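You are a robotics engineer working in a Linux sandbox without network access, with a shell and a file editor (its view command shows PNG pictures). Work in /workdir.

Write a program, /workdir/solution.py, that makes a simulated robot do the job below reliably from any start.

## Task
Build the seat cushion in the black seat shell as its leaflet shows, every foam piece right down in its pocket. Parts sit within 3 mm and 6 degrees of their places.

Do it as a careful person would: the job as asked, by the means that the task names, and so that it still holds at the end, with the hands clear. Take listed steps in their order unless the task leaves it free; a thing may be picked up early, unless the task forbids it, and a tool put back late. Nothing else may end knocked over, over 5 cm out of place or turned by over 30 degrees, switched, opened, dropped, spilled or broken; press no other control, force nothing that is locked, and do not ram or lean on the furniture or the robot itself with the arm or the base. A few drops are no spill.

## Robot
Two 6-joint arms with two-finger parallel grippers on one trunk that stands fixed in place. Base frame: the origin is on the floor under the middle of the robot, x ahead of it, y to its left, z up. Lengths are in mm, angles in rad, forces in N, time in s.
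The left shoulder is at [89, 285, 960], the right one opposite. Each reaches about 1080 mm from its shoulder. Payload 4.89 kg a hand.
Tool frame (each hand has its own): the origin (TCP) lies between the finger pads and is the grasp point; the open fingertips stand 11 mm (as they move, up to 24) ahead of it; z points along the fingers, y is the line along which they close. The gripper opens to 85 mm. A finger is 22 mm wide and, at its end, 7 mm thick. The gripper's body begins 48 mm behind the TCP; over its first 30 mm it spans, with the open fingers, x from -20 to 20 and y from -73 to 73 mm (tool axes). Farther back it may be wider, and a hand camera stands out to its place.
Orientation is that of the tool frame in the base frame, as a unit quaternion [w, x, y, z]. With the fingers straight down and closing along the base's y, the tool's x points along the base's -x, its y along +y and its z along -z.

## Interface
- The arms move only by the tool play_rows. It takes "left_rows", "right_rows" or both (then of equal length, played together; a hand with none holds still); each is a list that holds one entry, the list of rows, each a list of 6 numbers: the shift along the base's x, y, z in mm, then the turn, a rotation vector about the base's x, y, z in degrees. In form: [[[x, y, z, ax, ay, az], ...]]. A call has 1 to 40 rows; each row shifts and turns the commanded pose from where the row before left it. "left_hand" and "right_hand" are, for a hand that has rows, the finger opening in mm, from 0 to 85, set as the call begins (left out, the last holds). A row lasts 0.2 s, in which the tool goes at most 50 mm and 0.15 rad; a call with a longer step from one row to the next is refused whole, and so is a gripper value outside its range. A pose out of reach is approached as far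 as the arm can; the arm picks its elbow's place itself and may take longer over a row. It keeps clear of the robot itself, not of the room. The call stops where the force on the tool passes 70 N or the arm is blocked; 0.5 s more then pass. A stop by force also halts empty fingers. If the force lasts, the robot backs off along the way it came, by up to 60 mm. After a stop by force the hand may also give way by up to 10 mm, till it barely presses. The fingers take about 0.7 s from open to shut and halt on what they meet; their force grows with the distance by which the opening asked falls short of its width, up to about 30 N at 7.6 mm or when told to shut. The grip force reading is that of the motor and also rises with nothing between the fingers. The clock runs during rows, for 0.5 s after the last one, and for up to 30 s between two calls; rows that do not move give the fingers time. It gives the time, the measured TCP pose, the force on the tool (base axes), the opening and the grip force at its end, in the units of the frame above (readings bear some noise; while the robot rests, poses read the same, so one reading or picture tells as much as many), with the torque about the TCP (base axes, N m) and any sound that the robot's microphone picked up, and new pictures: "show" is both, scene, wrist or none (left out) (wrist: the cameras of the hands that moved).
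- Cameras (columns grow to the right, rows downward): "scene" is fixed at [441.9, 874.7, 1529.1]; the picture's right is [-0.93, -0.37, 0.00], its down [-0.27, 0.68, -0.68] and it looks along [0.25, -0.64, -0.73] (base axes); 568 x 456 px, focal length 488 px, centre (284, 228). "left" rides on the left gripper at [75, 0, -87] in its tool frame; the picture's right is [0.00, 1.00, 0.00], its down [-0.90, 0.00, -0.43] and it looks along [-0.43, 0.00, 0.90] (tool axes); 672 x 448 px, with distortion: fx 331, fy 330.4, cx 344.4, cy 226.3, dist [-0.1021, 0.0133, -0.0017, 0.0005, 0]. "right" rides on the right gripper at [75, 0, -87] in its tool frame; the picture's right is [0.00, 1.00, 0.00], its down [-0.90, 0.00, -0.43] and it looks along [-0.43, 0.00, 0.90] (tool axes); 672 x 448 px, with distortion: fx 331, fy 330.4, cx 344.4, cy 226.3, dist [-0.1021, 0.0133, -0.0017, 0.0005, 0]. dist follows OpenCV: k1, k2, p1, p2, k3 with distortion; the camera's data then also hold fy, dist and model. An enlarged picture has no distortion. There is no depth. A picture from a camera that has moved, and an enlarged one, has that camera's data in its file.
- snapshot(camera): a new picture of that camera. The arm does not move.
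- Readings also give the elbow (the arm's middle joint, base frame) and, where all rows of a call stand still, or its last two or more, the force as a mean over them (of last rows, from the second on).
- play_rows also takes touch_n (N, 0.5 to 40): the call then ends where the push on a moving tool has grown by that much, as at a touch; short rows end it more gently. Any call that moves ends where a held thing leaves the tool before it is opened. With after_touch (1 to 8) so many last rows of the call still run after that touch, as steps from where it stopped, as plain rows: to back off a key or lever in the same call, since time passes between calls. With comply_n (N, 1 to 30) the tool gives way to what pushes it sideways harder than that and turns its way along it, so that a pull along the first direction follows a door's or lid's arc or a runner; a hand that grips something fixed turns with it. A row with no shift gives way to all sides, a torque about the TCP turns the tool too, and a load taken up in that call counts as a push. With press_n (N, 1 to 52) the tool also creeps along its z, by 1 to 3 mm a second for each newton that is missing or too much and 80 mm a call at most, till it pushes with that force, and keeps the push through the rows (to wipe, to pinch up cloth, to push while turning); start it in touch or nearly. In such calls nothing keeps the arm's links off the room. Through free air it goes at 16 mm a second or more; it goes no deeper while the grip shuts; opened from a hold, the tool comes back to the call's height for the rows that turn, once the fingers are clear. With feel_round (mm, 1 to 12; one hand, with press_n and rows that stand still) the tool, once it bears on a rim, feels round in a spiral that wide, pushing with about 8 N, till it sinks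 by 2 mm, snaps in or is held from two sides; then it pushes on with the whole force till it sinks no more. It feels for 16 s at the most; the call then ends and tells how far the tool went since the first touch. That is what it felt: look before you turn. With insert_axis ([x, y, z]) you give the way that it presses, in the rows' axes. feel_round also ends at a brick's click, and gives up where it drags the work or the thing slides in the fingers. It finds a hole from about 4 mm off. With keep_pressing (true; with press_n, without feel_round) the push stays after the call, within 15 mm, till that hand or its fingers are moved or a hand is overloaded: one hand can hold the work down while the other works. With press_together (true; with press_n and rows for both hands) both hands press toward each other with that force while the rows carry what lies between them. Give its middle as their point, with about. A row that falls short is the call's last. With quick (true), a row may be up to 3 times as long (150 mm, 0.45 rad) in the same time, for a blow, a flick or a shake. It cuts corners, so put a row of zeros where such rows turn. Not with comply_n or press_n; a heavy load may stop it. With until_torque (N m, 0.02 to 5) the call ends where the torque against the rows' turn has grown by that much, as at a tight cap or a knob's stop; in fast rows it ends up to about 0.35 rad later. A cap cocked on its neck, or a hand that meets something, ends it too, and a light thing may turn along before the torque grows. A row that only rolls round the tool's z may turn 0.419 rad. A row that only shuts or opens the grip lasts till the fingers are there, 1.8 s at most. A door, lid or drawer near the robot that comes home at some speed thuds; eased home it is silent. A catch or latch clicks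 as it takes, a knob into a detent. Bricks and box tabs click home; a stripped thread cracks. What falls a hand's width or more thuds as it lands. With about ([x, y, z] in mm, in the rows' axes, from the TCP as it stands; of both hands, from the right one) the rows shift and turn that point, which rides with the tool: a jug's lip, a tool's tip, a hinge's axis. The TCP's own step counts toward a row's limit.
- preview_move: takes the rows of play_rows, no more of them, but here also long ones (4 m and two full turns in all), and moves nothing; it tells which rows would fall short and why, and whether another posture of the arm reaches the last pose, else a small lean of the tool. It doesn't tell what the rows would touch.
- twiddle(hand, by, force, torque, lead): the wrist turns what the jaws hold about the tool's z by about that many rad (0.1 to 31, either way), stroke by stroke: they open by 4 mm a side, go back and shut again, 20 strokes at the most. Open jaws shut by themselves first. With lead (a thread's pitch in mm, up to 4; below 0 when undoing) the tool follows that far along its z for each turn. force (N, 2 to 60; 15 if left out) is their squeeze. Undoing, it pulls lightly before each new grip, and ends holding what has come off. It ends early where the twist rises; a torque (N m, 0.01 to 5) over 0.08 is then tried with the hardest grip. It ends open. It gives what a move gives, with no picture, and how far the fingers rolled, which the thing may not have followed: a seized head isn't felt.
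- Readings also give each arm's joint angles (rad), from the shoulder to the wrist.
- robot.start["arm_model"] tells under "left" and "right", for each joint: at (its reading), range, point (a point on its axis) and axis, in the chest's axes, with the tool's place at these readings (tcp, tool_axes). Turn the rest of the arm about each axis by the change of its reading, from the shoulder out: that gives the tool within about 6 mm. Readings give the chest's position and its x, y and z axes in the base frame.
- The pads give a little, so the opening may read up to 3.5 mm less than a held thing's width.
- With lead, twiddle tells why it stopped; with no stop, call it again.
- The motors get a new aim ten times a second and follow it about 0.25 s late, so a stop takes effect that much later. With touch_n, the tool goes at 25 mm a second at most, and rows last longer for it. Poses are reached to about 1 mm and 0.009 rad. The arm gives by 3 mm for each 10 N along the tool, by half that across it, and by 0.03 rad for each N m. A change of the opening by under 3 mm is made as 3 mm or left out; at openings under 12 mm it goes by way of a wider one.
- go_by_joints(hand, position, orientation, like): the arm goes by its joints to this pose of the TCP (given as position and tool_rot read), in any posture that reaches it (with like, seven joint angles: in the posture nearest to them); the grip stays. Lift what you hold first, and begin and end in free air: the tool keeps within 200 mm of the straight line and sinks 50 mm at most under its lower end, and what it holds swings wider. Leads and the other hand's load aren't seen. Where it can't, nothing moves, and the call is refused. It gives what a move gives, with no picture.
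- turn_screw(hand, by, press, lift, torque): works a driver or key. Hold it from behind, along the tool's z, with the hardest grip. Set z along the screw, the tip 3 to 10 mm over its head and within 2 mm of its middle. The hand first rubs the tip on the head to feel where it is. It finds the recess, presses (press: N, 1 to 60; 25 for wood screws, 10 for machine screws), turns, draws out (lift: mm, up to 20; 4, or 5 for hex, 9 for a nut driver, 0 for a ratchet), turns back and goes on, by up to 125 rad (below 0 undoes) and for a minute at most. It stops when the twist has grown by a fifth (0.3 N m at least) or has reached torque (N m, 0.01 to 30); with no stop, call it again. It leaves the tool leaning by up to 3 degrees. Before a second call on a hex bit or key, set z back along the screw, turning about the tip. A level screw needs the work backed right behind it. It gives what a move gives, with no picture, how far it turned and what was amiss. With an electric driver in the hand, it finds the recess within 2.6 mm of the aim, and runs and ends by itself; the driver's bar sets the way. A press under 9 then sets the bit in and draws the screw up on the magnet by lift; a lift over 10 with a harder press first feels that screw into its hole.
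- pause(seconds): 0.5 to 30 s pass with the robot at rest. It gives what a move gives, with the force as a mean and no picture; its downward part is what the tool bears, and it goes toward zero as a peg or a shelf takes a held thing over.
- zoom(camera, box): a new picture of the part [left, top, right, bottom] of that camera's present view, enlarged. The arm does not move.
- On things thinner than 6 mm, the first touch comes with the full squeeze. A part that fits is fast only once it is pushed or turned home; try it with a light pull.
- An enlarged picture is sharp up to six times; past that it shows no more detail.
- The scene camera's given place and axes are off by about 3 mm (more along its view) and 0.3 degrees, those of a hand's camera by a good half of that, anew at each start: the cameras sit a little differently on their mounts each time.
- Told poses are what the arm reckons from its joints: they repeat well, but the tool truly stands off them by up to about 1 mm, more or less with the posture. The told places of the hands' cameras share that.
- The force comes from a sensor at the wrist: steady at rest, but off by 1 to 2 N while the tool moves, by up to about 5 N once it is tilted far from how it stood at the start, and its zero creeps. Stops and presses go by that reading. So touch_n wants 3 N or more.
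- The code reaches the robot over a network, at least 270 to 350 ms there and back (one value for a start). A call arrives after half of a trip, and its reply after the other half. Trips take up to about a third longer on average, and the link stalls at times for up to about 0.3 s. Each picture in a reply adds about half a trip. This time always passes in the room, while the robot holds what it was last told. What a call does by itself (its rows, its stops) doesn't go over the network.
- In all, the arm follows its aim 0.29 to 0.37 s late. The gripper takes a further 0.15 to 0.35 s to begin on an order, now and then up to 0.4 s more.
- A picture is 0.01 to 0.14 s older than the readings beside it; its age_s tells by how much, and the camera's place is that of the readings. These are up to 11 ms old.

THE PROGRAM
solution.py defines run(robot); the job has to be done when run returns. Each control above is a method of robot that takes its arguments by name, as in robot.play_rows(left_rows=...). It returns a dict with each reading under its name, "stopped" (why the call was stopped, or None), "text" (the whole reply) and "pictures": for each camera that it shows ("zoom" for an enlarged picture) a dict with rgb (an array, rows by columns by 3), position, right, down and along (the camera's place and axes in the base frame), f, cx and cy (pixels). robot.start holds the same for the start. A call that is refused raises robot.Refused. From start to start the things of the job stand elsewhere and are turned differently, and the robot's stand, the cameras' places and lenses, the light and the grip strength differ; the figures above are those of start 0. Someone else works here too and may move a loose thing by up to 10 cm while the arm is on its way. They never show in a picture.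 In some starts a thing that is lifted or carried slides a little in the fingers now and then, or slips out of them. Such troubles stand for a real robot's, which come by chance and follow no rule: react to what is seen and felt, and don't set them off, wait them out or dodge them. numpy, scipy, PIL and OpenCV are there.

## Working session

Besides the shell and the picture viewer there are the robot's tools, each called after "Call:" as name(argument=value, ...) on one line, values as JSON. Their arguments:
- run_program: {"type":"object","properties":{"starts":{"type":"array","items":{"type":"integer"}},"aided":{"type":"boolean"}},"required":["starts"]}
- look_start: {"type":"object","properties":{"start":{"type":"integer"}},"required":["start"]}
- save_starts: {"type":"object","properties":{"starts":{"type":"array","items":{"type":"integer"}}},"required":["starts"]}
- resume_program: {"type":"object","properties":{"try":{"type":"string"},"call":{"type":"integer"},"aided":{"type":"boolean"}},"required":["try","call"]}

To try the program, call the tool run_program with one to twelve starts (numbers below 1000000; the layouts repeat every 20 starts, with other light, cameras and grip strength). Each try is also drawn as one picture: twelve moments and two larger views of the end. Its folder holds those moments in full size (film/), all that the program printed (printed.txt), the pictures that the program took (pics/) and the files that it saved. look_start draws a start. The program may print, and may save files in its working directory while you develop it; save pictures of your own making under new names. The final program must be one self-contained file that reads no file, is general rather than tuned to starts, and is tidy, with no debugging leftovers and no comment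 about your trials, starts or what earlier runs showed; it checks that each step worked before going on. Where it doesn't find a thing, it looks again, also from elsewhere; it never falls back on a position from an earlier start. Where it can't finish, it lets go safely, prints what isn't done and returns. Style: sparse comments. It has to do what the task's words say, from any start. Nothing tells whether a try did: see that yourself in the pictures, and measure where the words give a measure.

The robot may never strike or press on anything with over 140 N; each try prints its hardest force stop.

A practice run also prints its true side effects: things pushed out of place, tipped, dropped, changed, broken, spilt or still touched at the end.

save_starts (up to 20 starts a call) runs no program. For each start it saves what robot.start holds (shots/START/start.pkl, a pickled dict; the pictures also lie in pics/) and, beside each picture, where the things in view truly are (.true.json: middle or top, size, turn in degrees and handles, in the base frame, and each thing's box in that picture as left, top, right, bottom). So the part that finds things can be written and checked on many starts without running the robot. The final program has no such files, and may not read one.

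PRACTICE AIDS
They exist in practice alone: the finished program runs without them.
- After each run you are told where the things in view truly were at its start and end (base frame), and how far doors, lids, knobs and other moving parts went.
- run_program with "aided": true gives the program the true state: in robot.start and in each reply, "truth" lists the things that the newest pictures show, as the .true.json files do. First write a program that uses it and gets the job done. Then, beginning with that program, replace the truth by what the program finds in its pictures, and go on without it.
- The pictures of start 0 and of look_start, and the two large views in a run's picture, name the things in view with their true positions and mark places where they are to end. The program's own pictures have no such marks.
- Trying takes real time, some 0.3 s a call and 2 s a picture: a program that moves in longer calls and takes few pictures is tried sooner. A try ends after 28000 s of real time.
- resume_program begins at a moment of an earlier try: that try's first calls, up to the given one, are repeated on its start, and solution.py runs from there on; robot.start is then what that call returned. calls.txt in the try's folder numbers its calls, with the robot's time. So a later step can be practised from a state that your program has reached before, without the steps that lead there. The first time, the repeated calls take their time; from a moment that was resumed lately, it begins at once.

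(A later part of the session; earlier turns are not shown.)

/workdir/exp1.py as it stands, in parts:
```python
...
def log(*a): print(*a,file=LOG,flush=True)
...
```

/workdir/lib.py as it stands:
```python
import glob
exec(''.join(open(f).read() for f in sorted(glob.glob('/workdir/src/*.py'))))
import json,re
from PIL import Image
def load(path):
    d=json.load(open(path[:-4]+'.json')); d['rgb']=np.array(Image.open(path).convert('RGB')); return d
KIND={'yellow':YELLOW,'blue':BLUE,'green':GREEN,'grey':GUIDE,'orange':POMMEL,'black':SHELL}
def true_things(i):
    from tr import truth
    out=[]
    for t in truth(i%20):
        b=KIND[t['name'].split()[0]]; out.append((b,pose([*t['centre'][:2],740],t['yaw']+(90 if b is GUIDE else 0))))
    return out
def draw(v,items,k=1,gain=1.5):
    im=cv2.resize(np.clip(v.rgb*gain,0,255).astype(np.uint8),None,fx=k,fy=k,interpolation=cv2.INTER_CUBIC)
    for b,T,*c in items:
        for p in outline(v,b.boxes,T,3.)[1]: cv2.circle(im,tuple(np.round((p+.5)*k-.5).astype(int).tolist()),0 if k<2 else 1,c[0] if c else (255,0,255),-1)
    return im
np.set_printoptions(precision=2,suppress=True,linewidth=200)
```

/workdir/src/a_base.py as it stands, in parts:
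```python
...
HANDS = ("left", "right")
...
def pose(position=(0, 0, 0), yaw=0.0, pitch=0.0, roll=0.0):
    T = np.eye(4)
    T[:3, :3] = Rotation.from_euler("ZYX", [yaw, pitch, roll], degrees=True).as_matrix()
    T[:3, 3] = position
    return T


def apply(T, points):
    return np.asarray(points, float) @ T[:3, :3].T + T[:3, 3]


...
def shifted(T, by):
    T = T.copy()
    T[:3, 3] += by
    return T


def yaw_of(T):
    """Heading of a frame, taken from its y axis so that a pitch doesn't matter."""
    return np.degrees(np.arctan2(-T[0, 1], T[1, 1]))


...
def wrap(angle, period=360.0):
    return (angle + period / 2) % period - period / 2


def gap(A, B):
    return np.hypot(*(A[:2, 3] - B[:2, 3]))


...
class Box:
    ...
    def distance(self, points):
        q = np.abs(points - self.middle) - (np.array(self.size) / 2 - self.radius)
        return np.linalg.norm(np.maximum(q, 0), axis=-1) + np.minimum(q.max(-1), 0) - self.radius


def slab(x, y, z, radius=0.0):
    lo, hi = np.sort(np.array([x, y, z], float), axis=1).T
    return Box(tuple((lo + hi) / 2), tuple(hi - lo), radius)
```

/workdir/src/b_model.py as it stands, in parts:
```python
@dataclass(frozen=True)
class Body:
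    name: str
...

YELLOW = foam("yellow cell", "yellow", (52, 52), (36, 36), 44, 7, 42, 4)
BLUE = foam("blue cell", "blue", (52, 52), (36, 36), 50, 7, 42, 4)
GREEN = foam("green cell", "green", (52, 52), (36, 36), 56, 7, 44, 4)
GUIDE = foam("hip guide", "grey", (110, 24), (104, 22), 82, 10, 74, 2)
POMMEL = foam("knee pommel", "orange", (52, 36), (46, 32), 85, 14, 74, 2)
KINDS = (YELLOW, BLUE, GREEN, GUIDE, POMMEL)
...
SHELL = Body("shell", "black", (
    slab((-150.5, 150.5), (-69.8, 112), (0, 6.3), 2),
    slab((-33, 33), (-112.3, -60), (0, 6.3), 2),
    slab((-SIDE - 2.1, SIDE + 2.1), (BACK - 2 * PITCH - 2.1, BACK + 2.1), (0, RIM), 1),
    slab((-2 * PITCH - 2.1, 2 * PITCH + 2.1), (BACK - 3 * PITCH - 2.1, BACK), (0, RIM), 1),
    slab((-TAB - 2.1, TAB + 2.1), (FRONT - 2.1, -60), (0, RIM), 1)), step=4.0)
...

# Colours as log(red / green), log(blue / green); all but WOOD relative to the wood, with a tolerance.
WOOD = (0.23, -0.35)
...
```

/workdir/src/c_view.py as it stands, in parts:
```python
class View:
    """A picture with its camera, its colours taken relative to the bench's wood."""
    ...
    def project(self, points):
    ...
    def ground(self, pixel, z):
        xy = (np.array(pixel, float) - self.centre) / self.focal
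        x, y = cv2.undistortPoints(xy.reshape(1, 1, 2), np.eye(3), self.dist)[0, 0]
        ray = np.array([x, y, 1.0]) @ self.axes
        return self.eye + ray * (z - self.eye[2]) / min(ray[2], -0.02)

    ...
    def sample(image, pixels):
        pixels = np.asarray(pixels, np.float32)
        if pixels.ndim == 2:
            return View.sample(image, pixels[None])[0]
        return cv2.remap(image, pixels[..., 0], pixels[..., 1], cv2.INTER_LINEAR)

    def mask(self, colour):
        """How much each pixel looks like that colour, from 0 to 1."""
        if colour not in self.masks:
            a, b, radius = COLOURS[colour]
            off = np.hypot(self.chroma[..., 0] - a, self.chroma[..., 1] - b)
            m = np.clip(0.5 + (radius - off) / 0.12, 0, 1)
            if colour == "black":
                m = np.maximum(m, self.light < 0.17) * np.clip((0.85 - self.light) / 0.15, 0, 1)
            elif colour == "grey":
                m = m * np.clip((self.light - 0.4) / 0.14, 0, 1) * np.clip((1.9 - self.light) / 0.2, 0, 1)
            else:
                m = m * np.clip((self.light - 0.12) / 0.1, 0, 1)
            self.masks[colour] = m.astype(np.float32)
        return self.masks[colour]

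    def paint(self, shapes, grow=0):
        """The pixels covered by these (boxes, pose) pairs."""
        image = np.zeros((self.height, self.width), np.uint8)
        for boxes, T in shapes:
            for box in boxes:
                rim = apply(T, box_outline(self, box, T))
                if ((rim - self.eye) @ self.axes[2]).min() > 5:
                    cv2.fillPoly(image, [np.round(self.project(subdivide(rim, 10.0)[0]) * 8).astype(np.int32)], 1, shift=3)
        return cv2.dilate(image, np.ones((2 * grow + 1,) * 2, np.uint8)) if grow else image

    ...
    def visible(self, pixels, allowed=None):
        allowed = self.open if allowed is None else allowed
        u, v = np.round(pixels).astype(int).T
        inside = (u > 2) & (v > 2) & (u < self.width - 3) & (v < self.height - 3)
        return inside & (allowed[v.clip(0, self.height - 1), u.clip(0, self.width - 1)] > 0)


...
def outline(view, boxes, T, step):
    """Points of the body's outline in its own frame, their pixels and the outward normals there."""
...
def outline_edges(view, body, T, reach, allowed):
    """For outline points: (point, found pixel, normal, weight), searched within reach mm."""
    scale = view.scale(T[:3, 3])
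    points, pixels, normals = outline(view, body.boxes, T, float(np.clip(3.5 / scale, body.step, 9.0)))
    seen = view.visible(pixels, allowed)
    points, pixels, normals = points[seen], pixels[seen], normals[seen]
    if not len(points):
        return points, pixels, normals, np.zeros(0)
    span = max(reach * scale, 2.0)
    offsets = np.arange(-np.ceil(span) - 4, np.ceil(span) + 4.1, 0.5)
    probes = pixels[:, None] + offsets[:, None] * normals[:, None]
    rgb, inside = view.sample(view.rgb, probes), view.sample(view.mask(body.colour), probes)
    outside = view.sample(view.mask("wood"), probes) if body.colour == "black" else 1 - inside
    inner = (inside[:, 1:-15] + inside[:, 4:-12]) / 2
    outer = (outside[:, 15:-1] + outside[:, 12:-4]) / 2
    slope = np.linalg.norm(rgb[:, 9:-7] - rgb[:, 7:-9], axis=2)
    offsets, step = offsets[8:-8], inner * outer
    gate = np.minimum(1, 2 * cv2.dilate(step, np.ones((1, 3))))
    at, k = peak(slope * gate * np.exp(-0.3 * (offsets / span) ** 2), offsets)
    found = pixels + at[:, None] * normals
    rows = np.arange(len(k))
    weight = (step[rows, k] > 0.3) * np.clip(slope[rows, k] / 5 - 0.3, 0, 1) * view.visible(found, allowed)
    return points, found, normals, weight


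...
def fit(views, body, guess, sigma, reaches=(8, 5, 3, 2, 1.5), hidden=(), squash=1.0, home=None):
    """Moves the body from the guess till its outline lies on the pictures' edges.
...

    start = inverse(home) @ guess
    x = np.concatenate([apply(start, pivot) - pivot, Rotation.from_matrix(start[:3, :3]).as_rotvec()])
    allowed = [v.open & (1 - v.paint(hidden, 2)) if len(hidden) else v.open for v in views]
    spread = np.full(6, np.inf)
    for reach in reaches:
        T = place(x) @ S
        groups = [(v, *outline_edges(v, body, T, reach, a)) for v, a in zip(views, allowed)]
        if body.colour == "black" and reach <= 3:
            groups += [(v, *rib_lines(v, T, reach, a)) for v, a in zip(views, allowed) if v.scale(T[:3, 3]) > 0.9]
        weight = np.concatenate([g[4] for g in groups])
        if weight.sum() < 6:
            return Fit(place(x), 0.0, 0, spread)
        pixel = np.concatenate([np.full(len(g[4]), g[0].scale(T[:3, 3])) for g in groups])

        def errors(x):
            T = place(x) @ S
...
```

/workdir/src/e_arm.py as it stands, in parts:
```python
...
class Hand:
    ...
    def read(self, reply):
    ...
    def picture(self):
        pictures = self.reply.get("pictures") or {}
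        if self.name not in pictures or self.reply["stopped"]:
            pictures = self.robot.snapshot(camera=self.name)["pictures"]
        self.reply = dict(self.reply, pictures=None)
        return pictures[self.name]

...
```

View /workdir/view/a.png

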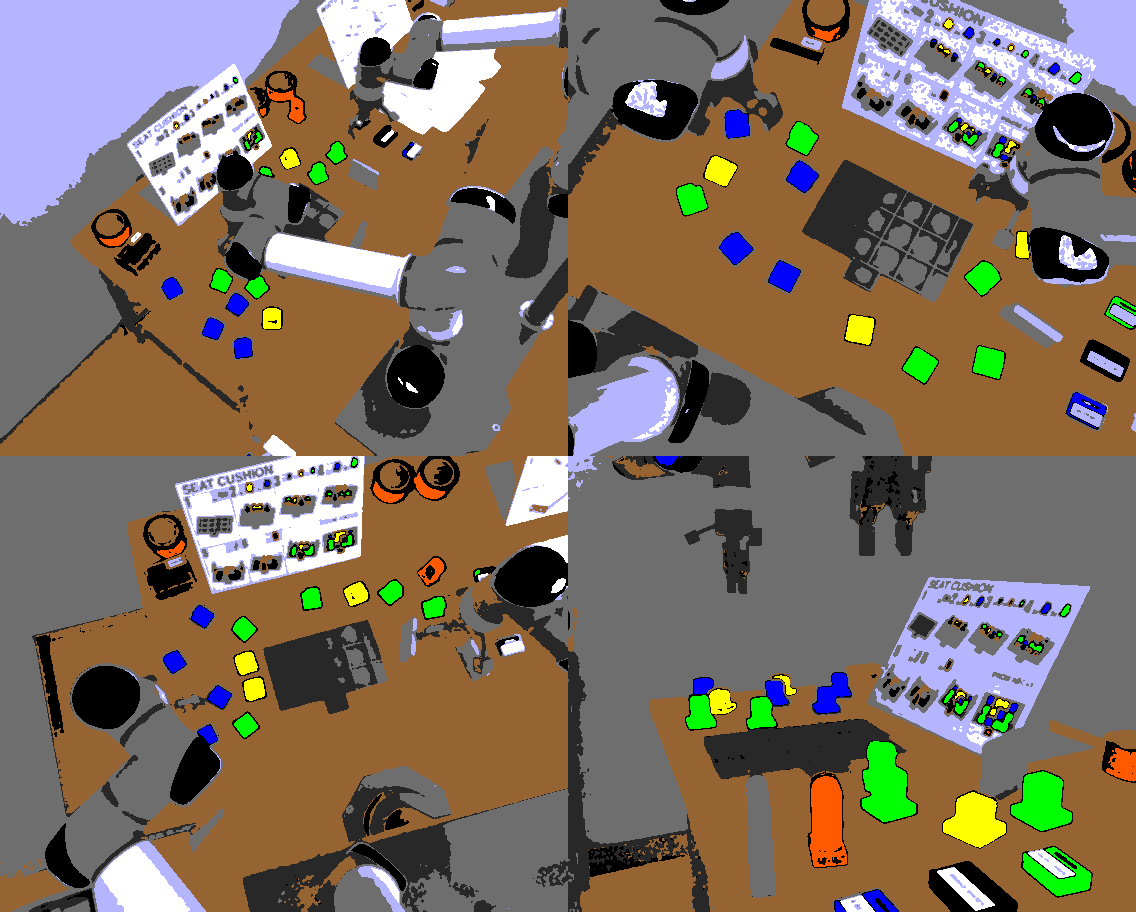

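```bash
cd /workdir; python3 - <<'E'
s=open('src/c_view.py').read()
a=s.index('    def mask(self'); b=s.index('    def paint')
s=s[:a]+'''    def mask(self, colour):
        """How much each pixel looks like that colour, from 0 to 1."""
        if colour not in self.masks:
            hue, tolerance, darkest, lightest = COLOURS[colour]
            hue = np.array(hue, np.float32)
            vivid = np.clip(self.chroma @ hue / (hue @ hue + 1e-9), 0.85, 1.5) if hue @ hue > 0.3 else 1.0
            off = np.hypot(self.chroma[..., 0] - vivid * hue[0], self.chroma[..., 1] - vivid * hue[1])
            m = np.clip(0.5 + (tolerance - off) / 0.12, 0, 1)
            if colour == "black":
                m = np.maximum(m, self.light < 0.17)
            m = m * np.clip(0.5 + np.minimum(self.light - darkest, lightest - self.light) / 0.14, 0, 1)
            self.masks[colour] = m.astype(np.float32)
        return self.masks[colour]

'''+s[b:]
s=s.replace('''        return self.rgb''','''        return self.rgb''')
s=s.replace('''view.sample(view.mask("wood"), probes) if body.colour == "black" else 1 - inside''','''view.sample(view.mask("wood"), probes) if body in (SHELL, LEAFLET) else 1 - inside''')
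s=s.replace('if body.colour == "black" and reach','if body is SHELL and reach')
open('src/c_view.py','w').write(s)
s=open('src/b_model.py').read()
a=s.index('# Colours as log')
s=s[:a]+'''# The leaflet's stand: the sheet leans back along its own z.
LEAFLET = Body("leaflet", "white", (slab((0, 2), (-211, 211), (0, 300)),), step=9.0)
LEAFLET_LEAN = 30.5

# A hue is log(red / green), log(blue / green). Each colour has a hue relative to the wood's,
# a tolerance and a range of lightness relative to the wood's.
WOOD = (0.23, -0.35)
COLOURS = {"wood": ((0, 0), 0.19, -1, 9), "black": ((-0.19, 0.31), 0.2, -1, 0.78),
           "grey": ((-0.19, 0.31), 0.18, 0.45, 1.75), "white": ((-0.19, 0.29), 0.17, 1.0, 9),
           "yellow": ((-0.03, -0.68), 0.27, 0.17, 9), "blue": ((-0.62, 0.72), 0.27, 0.14, 9),
           "green": ((-0.79, -0.24), 0.33, 0.14, 9), "orange": ((0.47, -0.6), 0.26, 0.14, 9)}
EDGE_NOISE = 1.0


'''
s=s.replace('44, 7, 42, 4','44, 7, 44, 4').replace('50, 7, 42, 4','50, 7, 44, 4').replace('56, 7, 44, 4','56, 7, 45, 4').replace('10, 74, 2','10, 75, 2').replace('14, 74, 2','14, 74, 2')
s=s.replace('@dataclass(frozen=True)\nclass Body','@dataclass(frozen=True, eq=False)\nclass Body')
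open('src/b_model.py','w').write(s)
E
cat > src/d_find.py <<'E'
def plan_map(views, evidence, z, cell):
    """The views' evidence laid out on the level plane at z, over the room ahead of the robot."""
    xs, ys = np.arange(150, 1250, cell), np.arange(-650, 950, cell)
    grid = np.stack([*np.meshgrid(xs, ys), np.full((len(ys), len(xs)), z)], -1)
    total, count = np.zeros((2, len(ys), len(xs)), np.float32)
    for view, image in zip(views, evidence):
        pixels = view.project(grid)
        total += view.sample(image * view.open, pixels)
        count += view.sample(view.open.astype(np.float32), pixels)
    return total / np.sqrt(np.maximum(count, 1)), xs, ys


def find_shell(views, levels):
    """The shell's rough pose from its dark patch on the bench, and how well that matches."""
    cell, half = 6.0, 35
    evidence = [v.mask("black") - v.mask("wood") for v in views]
    span = np.arange(-half, half + 1) * cell
    patch = np.stack([*np.meshgrid(span, span), np.full((len(span),) * 2, 3.0)], -1)
    templates = {}
    for yaw in range(0, 360, 5):
        off = np.min([box.distance(apply(pose(yaw=-yaw), patch)) for box in SHELL.boxes[:2]], axis=0)
        inside, ring = (off < 0) * np.where(off > -25, 1, 0.3), (off > 0) & (off < 25)
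        templates[yaw] = (inside / inside.sum() - ring / ring.sum()).astype(np.float32) / 2
    best = (-1, None)
    for z in levels:
        plan, xs, ys = plan_map(views, evidence, z + 10, cell)
        for yaw, template in templates.items():
            _, score, _, (u, v) = cv2.minMaxLoc(cv2.matchTemplate(plan, template, cv2.TM_CCORR))
            if score > best[0]:
                best = (score, pose((xs[u + half], ys[v + half], z), yaw))
    return best[1], best[0]


def find_leaflet(views, shell):
    """The pose of the leaflet's sheet, which stands behind the shell, or None."""
    edge = [(y, 0) for y in np.linspace(-195, 195, 14)]
    inner = [(y, 9) for y, _ in edge] + [(s * 203, h) for s in (-1, 1) for h in np.linspace(15, 280, 9)]
    outer = [(y, -12) for y, _ in edge] + [(s * 222, h) for s in (-1, 1) for h in np.linspace(15, 280, 9)]
    inner, outer = (np.array([(0, y, h) for y, h in p]) for p in (inner, outer))
    whites = [cv2.blur(v.mask("white"), (3, 3)) * v.open for v in views]
    best = (0.0, shifted(pose(shell[:3, 3]), [280, 0, 0]))
    for span, cell, turns in ((np.array([220, 300]), 10, range(-20, 21, 4)), (np.array([15, 15]), 3, range(-3, 4))):
        around = best[1]
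        xs, ys = (np.arange(-s, s + 1, cell) for s in span)
        spots = np.stack(np.meshgrid(xs, ys, 0), -1).reshape(-1, 3) + around[:3, 3]
        for turn in turns:
            T = pose(yaw=yaw_of(around) + turn, pitch=LEAFLET_LEAN)
            score = 0
            for view, white in zip(views, whites):
                a, b = (view.project(spots[:, None] + apply(T, p)) for p in (inner, outer))
                seen = view.sample(view.open, b)
                score = score + (seen * view.sample(white, a) * (1 - view.sample(white, b))).mean(1)
            if score.max() > best[0]:
                best = (score.max(), shifted(T, spots[score.argmax()]))
    return best[1] if best[0] > 0.7 else None


def cover(view, body, T):
    """Of the body's patch in the picture: the share in view, and of that the shares of its colour and of wood."""
    points, pixels, normals = outline(view, body.boxes, T, 7.0)
    middle = view.project(apply(T, [0, 0, 0.45 * body.height]))
    pixels = np.vstack([middle + k * (pixels - middle) for k in (0.2, 0.45, 0.65, 0.82)])
    seen = view.visible(pixels)
    if not seen.any():
        return 0.0, 0.0, 0.0
    return (seen.mean(), *(float(view.sample(view.mask(c), pixels[seen]).mean()) for c in (body.colour, "wood")))


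def match(view, evidence, body, seed, attitudes, radius):
    """Tries the body in each attitude round a pixel; gives (contrast along the outline, pose), best first."""
    found = []
    for A in attitudes:
        middle = apply(A, [0, 0, 0.45 * body.height])
        T = shifted(A, view.ground(seed, middle[2]) - middle)
        scale = view.scale(T[:3, 3])
        _, pixels, normals = outline(view, body.boxes, T, 8.0)
        span = np.linspace(-radius, radius, 2 * int(radius / 3) + 1) * scale
        shifts = np.stack(np.meshgrid(span, span), -1).reshape(-1, 1, 2)
        step = max(3.5 * scale, 2.0) * normals
        score = (view.sample(evidence, shifts + pixels - step) - view.sample(evidence, shifts + pixels + step)).mean(1)
        k = score.argmax()
        found.append((score[k], shifted(A, view.ground(seed + shifts[k, 0], middle[2]) - middle)))
    return sorted(found, key=lambda f: -f[0])


def patches(view, body, left, level, near, within):
    """Middles of the thickest patches in the picture left, each of which the caller may rub out."""
    for _ in range(14):
        depth = cv2.distanceTransform(np.pad((left > 0.5).astype(np.uint8), 1), cv2.DIST_L2, 3)[1:-1, 1:-1]
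        tops = np.argwhere((depth == cv2.dilate(depth, np.ones((7, 7)))) & (depth >= 3))
        for v, u in tops[np.argsort(-depth[tuple(tops.T)])][:300]:
            spot = view.ground((u, v), level + body.height / 2)
            if np.hypot(*(spot - near)[:2]) < within and 6 < depth[v, u] / view.scale(spot) < 50:
                yield np.array([u, v], float)
                cv2.circle(left, (int(u), int(v)), int(depth[v, u] * 1.3 + 2), 0, -1)
                break
        else:
            return


def find_standing(view, body, level, near, within, known=()):
    """Poses of the parts of this kind that stand upright on the bench in this picture."""
    evidence = view.mask(body.colour) * view.open
    left = evidence * (1 - view.paint(known, 4))
    yaws = np.arange(0, 360 / body.turns, 12 if body is GUIDE else 15)
    attitudes = [pose((0, 0, level), yaw) for yaw in yaws]
    found = []
    for seed in patches(view, body, left, level, near, within):
        score, T = match(view, evidence, body, seed, attitudes, 48 if body is GUIDE else 21)[0]
        if score < 0.4:
            continue
        result = fit([view], body, T, (20, 20, 1.5, 0, 0, 20), reaches=(10, 7, 5, 3, 2))
        seen, filled, _ = cover(view, body, result.T)
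        if result.share > 0.66 and seen > 0.7 and filled > 0.85 and all(gap(result.T, F) > 22 for F in found):
            found.append(result.T)
            left *= 1 - view.paint([(body.boxes, result.T)], 3)
    return found


E
cat > tfind.py <<'E'
from lib import *
import pickle,time,sys
for i in range(20):
    s=pickle.load(open(f'shots/{i}/start.pkl','rb')); TT=true_things(i); S0=[T for b,T in TT if b is SHELL][0]
    class R: start=s
    V=[View(s['pictures']['scene'])]+[Hand(R,h).view() for h in HANDS]
    t=time.time(); S,sc=find_shell(V,range(680,801,30)); t1=time.time(); L=find_leaflet(V,S0); t2=time.time()
    seen=set(); bad=[]; err=[]
    for v in V:
        for b in KINDS:
            for T in find_standing(v,b,740,S0[:3,3],650):
                d,k=min((gap(T,U),k) for k,(c,U) in enumerate(TT) if c is b)
                if d<12: seen.add(k); err.append((d,abs(wrap(yaw_of(T)-yaw_of(TT[k][1]),360/b.turns))))
                else: bad.append((b.name,T[:2,3].round(),round(d)))
    print(i,'shell',(S-S0)[:3,3].round(),wrap(yaw_of(S)-yaw_of(S0)).round(),round(sc,2),'leaf',None if L is None else ((L-S0)[:2,3],yaw_of(L).round()),'n',len(seen),len(err),np.max(err,0).round(1),bad,f'{t1-t:.1f} {t2-t1:.1f} {time.time()-t2:.1f}')
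E
python3 tfind.py | sed 's/array//g;s/np.float64//g' | tr -s ' '; python3 - <<'E'
from lib import *
import pickle
for i,px in ((1,(297,398)),(13,(268,367)),(15,(243,375)),(17,(290,320)),(8,(464,365))):
    v=View(pickle.load(open(f'shots/{i}/start.pkl','rb'))['pictures']['scene']); print(i,[v.ground(px,z).round() for z in (800,900)])
E
```

```text
0 shell [0. 1. 0.] -0.0 1.42 leaf (([289., -20.]), (-2.0)) n 15 31 [11.7 5.5] [] 0.4 0.4 2.6
1 shell [-3. 0. 0.] -0.0 1.2 leaf (([286., -6.]), (-3.0)) n 14 26 [11.8 1. ] [] 0.3 0.4 2.5
2 shell [-3. 0. 0.] -0.0 1.42 leaf (([270., 10.]), (1.0)) n 15 26 [11. 1.1] [] 0.3 0.4 2.1
3 shell [-3. 0. 0.] -0.0 1.4 leaf (([277., 11.]), (5.0)) n 15 29 [6.2 1.3] [] 0.3 0.4 2.3
4 shell [ 5. -3. 0.] 2.0 1.29 leaf (([283., 30.]), (-4.0)) n 13 22 [11.9 1.6] [('yellow cell', ([592., 415.]), 14), ('green cell', ([ 535., -277.]), 13), ('green cell', ([639., 49.]), 12), ('knee pommel', ([ 541., -192.]), 12)] 0.3 0.4 2.8
5 shell [-3. -5. 0.] -1.0 1.37 leaf (([240., 56.]), (-1.0)) n 14 25 [8.7 2.1] [] 0.3 0.4 2.7
6 shell [-1. -1. 0.] 1.0 1.58 leaf (([223., -3.]), (1.0)) n 12 17 [6.9 1. ] [('hip guide', ([902., 558.]), 871)] 0.3 0.4 2.7
7 shell [3. 1. 0.] -2.0 1.19 leaf (([243., 0.]), (7.0)) n 15 30 [11.6 0.8] [] 0.3 0.4 3.0
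8 shell [ 0. -2. 0.] 2.0 1.4 leaf (([211., 30.]), (-6.0)) n 15 32 [4.3 2.1] [] 0.3 0.4 2.6
9 shell [-2. 1. 0.] -1.0 1.51 leaf (([266., -20.]), (1.0)) n 15 26 [4.6 0.8] [] 0.3 0.4 2.5
10 shell [-5. 2. 0.] -0.0 1.21 leaf (([247., -13.]), (6.0)) n 14 23 [10.6 2. ] [] 0.3 0.4 2.7
11 shell [-1. -3. 0.] -0.0 1.24 leaf (([270., -7.]), (7.0)) n 14 25 [7.7 2.2] [] 0.3 0.4 2.6
12 shell [ 5. -3. 0.] -1.0 1.48 leaf (([297., 30.]), (-0.0)) n 13 27 [11.8 1.5] [('yellow cell', ([785., 88.]), 13)] 0.3 0.4 2.8
13 shell [-1. 0. 0.] -2.0 1.13 leaf (([250., 13.]), (-7.0)) n 12 22 [3.5 1.6] [] 0.3 0.4 2.9
14 shell [ 1. -2. 0.] -0.0 1.45 leaf (([254., -7.]), (2.0)) n 15 30 [4.5 1.6] [] 0.3 0.4 2.4
15 shell [1. 0. 0.] -0.0 1.21 leaf (([273., 23.]), (7.0)) n 15 31 [9.3 1.9] [] 0.3 0.4 2.7
16 shell [0. 0. 0.] 2.0 1.37 leaf (([280., -13.]), (-2.0)) n 15 28 [6.5 1.3] [] 0.3 0.4 3.0
17 shell [1. 2. 0.] -0.0 1.57 leaf (([274., 3.]), (4.0)) n 14 32 [11.9 1.5] [('hip guide', ([ 817., -138.]), 15), ('hip guide', ([956., 708.]), 850), ('hip guide', ([913., 210.]), 356)] 0.3 0.4 2.5
18 shell [-3. 2. 0.] -0.0 1.55 leaf (([243., -4.]), (-0.0)) n 15 30 [5.1 1.8] [('hip guide', ([149., 509.]), 602)] 0.3 0.4 3.0
19 shell [4. 2. 0.] 1.0 1.26 leaf (([234., 30.]), (4.0)) n 15 20 [3.9 1. ] [('yellow cell', ([466., 570.]), 20), ('blue cell', ([666., 477.]), 19), ('blue cell', ([748., 596.]), 28), ('green cell', ([410., 475.]), 17), ('green cell', ([513., 420.]), 22)] 0.3 0.4 2.7
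1 [array([268., 557., 800.]), array([249., 583., 900.])]
13 [array([242., 594., 800.]), array([198., 638., 900.])]
15 [array([329., 563., 800.]), array([300., 595., 900.])]
17 [array([458., 512., 800.]), array([382., 598., 900.])]
8 [array([306., 517., 800.]), array([345., 588., 900.])]
```

```bash
cd /workdir && ls && wc -l src/*.py && cat src/a_base.py src/b_model.py
```

```text
col.py
dev.py
exp1.py
grid.py
leaf.py
lib.py
mont.py
pics
runs
shape.py
shellba.py
shots
solution.py
src
start0
tfind.py
tr.py
view
xlib.py
   76 src/a_base.py
   78 src/b_model.py
  271 src/c_view.py
  119 src/d_find.py
  136 src/e_arm.py
  680 total
"""Builds the seat cushion: three rows of foam cells, two hip guides, the knee pommel.

Parts and shell are found by fitting their outlines in the hand cameras' pictures.
A pose is a 4 x 4 matrix in mm. A part's frame has its origin under the middle of
its foot, z up and y across the faces that the fingers take.
"""
import itertools
from dataclasses import dataclass

import cv2
import numpy as np
from scipy.spatial.transform import Rotation

HANDS = ("left", "right")
UP = np.array([0.0, 0.0, 1.0])


def pose(position=(0, 0, 0), yaw=0.0, pitch=0.0, roll=0.0):
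    T = np.eye(4)
    T[:3, :3] = Rotation.from_euler("ZYX", [yaw, pitch, roll], degrees=True).as_matrix()
    T[:3, 3] = position
    return T


def apply(T, points):
    return np.asarray(points, float) @ T[:3, :3].T + T[:3, 3]


def inverse(T):
    return np.linalg.inv(T)


def shifted(T, by):
    T = T.copy()
    T[:3, 3] += by
    return T


def yaw_of(T):
    """Heading of a frame, taken from its y axis so that a pitch doesn't matter."""
    return np.degrees(np.arctan2(-T[0, 1], T[1, 1]))


def lean_of(T):
    return np.degrees(np.arccos(np.clip(T[2, 2], -1, 1)))


def wrap(angle, period=360.0):
    return (angle + period / 2) % period - period / 2


def gap(A, B):
    return np.hypot(*(A[:2, 3] - B[:2, 3]))


@dataclass(frozen=True)
class Box:
    """A box with rounded edges."""
    middle: tuple
    size: tuple
    radius: float = 0.0

    def corners(self, inset=0.0):
        signs = np.array(list(itertools.product((-1, 1), repeat=3)))
        return self.middle + signs * (np.array(self.size) / 2 - inset)

    def distance(self, points):
        q = np.abs(points - self.middle) - (np.array(self.size) / 2 - self.radius)
        return np.linalg.norm(np.maximum(q, 0), axis=-1) + np.minimum(q.max(-1), 0) - self.radius


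def slab(x, y, z, radius=0.0):
    lo, hi = np.sort(np.array([x, y, z], float), axis=1).T
    return Box(tuple((lo + hi) / 2), tuple(hi - lo), radius)


@dataclass(frozen=True, eq=False)
class Body:
    name: str
    colour: str
    boxes: tuple
    grip: float = 0.0   # height of the TCP over the foot
    turns: int = 1      # how many ways round it is the same
    step: float = 1.5

    @property
    def height(self):
        return max(b.middle[2] + b.size[2] / 2 for b in self.boxes)

    @property
    def thickness(self):
        return self.boxes[1].size[1]


def foam(name, colour, foot, block, height, radius, grip, turns):
    boxes = (Box((0, 0, 7), (*foot, 14), 2), Box((0, 0, height / 2), (*block, height), radius))
    return Body(name, colour, boxes, grip, turns)


YELLOW = foam("yellow cell", "yellow", (52, 52), (36, 36), 44, 7, 44, 4)
BLUE = foam("blue cell", "blue", (52, 52), (36, 36), 50, 7, 44, 4)
GREEN = foam("green cell", "green", (52, 52), (36, 36), 56, 7, 45, 4)
GUIDE = foam("hip guide", "grey", (110, 24), (104, 22), 82, 10, 75, 2)
POMMEL = foam("knee pommel", "orange", (52, 36), (46, 32), 85, 14, 74, 2)
KINDS = (YELLOW, BLUE, GREEN, GUIDE, POMMEL)

# The shell's frame: x to the right and y to the back as in the leaflet's view from above.
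PITCH, FLOOR, RIM = 57.5, 6.0, 17.0
BACK, SIDE, FRONT, TAB = 107.0, 145.5, -108.0, 28.75
SHELL = Body("shell", "black", (
    slab((-150.5, 150.5), (-69.8, 112), (0, 6.3), 2),
    slab((-33, 33), (-112.3, -60), (0, 6.3), 2),
    slab((-SIDE - 2.1, SIDE + 2.1), (BACK - 2 * PITCH - 2.1, BACK + 2.1), (0, RIM), 1),
    slab((-2 * PITCH - 2.1, 2 * PITCH + 2.1), (BACK - 3 * PITCH - 2.1, BACK), (0, RIM), 1),
    slab((-TAB - 2.1, TAB + 2.1), (FRONT - 2.1, -60), (0, RIM), 1)), step=4.0)

# The leaflet's steps, each a list of (part, its place in the shell's frame).
ROWS = ((BLUE, YELLOW, YELLOW, BLUE), (GREEN, YELLOW, BLUE, GREEN), (GREEN, BLUE, GREEN, GREEN))
STEPS = [[(kind, pose(((i - 1.5) * PITCH, BACK - (j + 0.5) * PITCH, FLOOR))) for i, kind in enumerate(row)]
         for j, row in enumerate(ROWS)]
STEPS.append([(GUIDE, pose((side * (SIDE + 2 * PITCH) / 2, BACK - PITCH, FLOOR), 90)) for side in (-1, 1)])
STEPS.append([(POMMEL, pose((0, (BACK - 3 * PITCH + FRONT) / 2, FLOOR)))])


def ribs():
    runs = []
    for i, j in itertools.product(range(-2, 3), range(3)):
        runs.append(((i * PITCH, BACK - j * PITCH), (i * PITCH, BACK - (j + 1) * PITCH)))
    for i, j in itertools.product(range(-2, 2), range(1, 3)):
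        runs.append(((i * PITCH, BACK - j * PITCH), ((i + 1) * PITCH, BACK - j * PITCH)))
    points, along = [], []
    for a, b in np.array(runs):
        for share in np.linspace(0.14, 0.86, 8):
            points.append([*(a + share * (b - a)), RIM - 0.5])
            along.append([*(b - a) / PITCH, 0])
    return np.array(points), np.array(along)


RIB_POINTS, RIB_ALONG = ribs()

# The leaflet's stand: the sheet leans back along its own z.
LEAFLET = Body("leaflet", "white", (slab((0, 2), (-211, 211), (0, 300)),), step=9.0)
LEAFLET_LEAN = 30.5

# A hue is log(red / green), log(blue / green). Each colour has a hue relative to the wood's,
# a tolerance and a range of lightness relative to the wood's.
WOOD = (0.23, -0.35)
COLOURS = {"wood": ((0, 0), 0.19, -1, 9), "black": ((-0.19, 0.31), 0.2, -1, 0.78),
           "grey": ((-0.19, 0.31), 0.18, 0.45, 1.75), "white": ((-0.19, 0.29), 0.17, 1.0, 9),
           "yellow": ((-0.03, -0.68), 0.27, 0.17, 9), "blue": ((-0.62, 0.72), 0.27, 0.14, 9),
           "green": ((-0.79, -0.24), 0.33, 0.14, 9), "orange": ((0.47, -0.6), 0.26, 0.14, 9)}
EDGE_NOISE = 1.0
```

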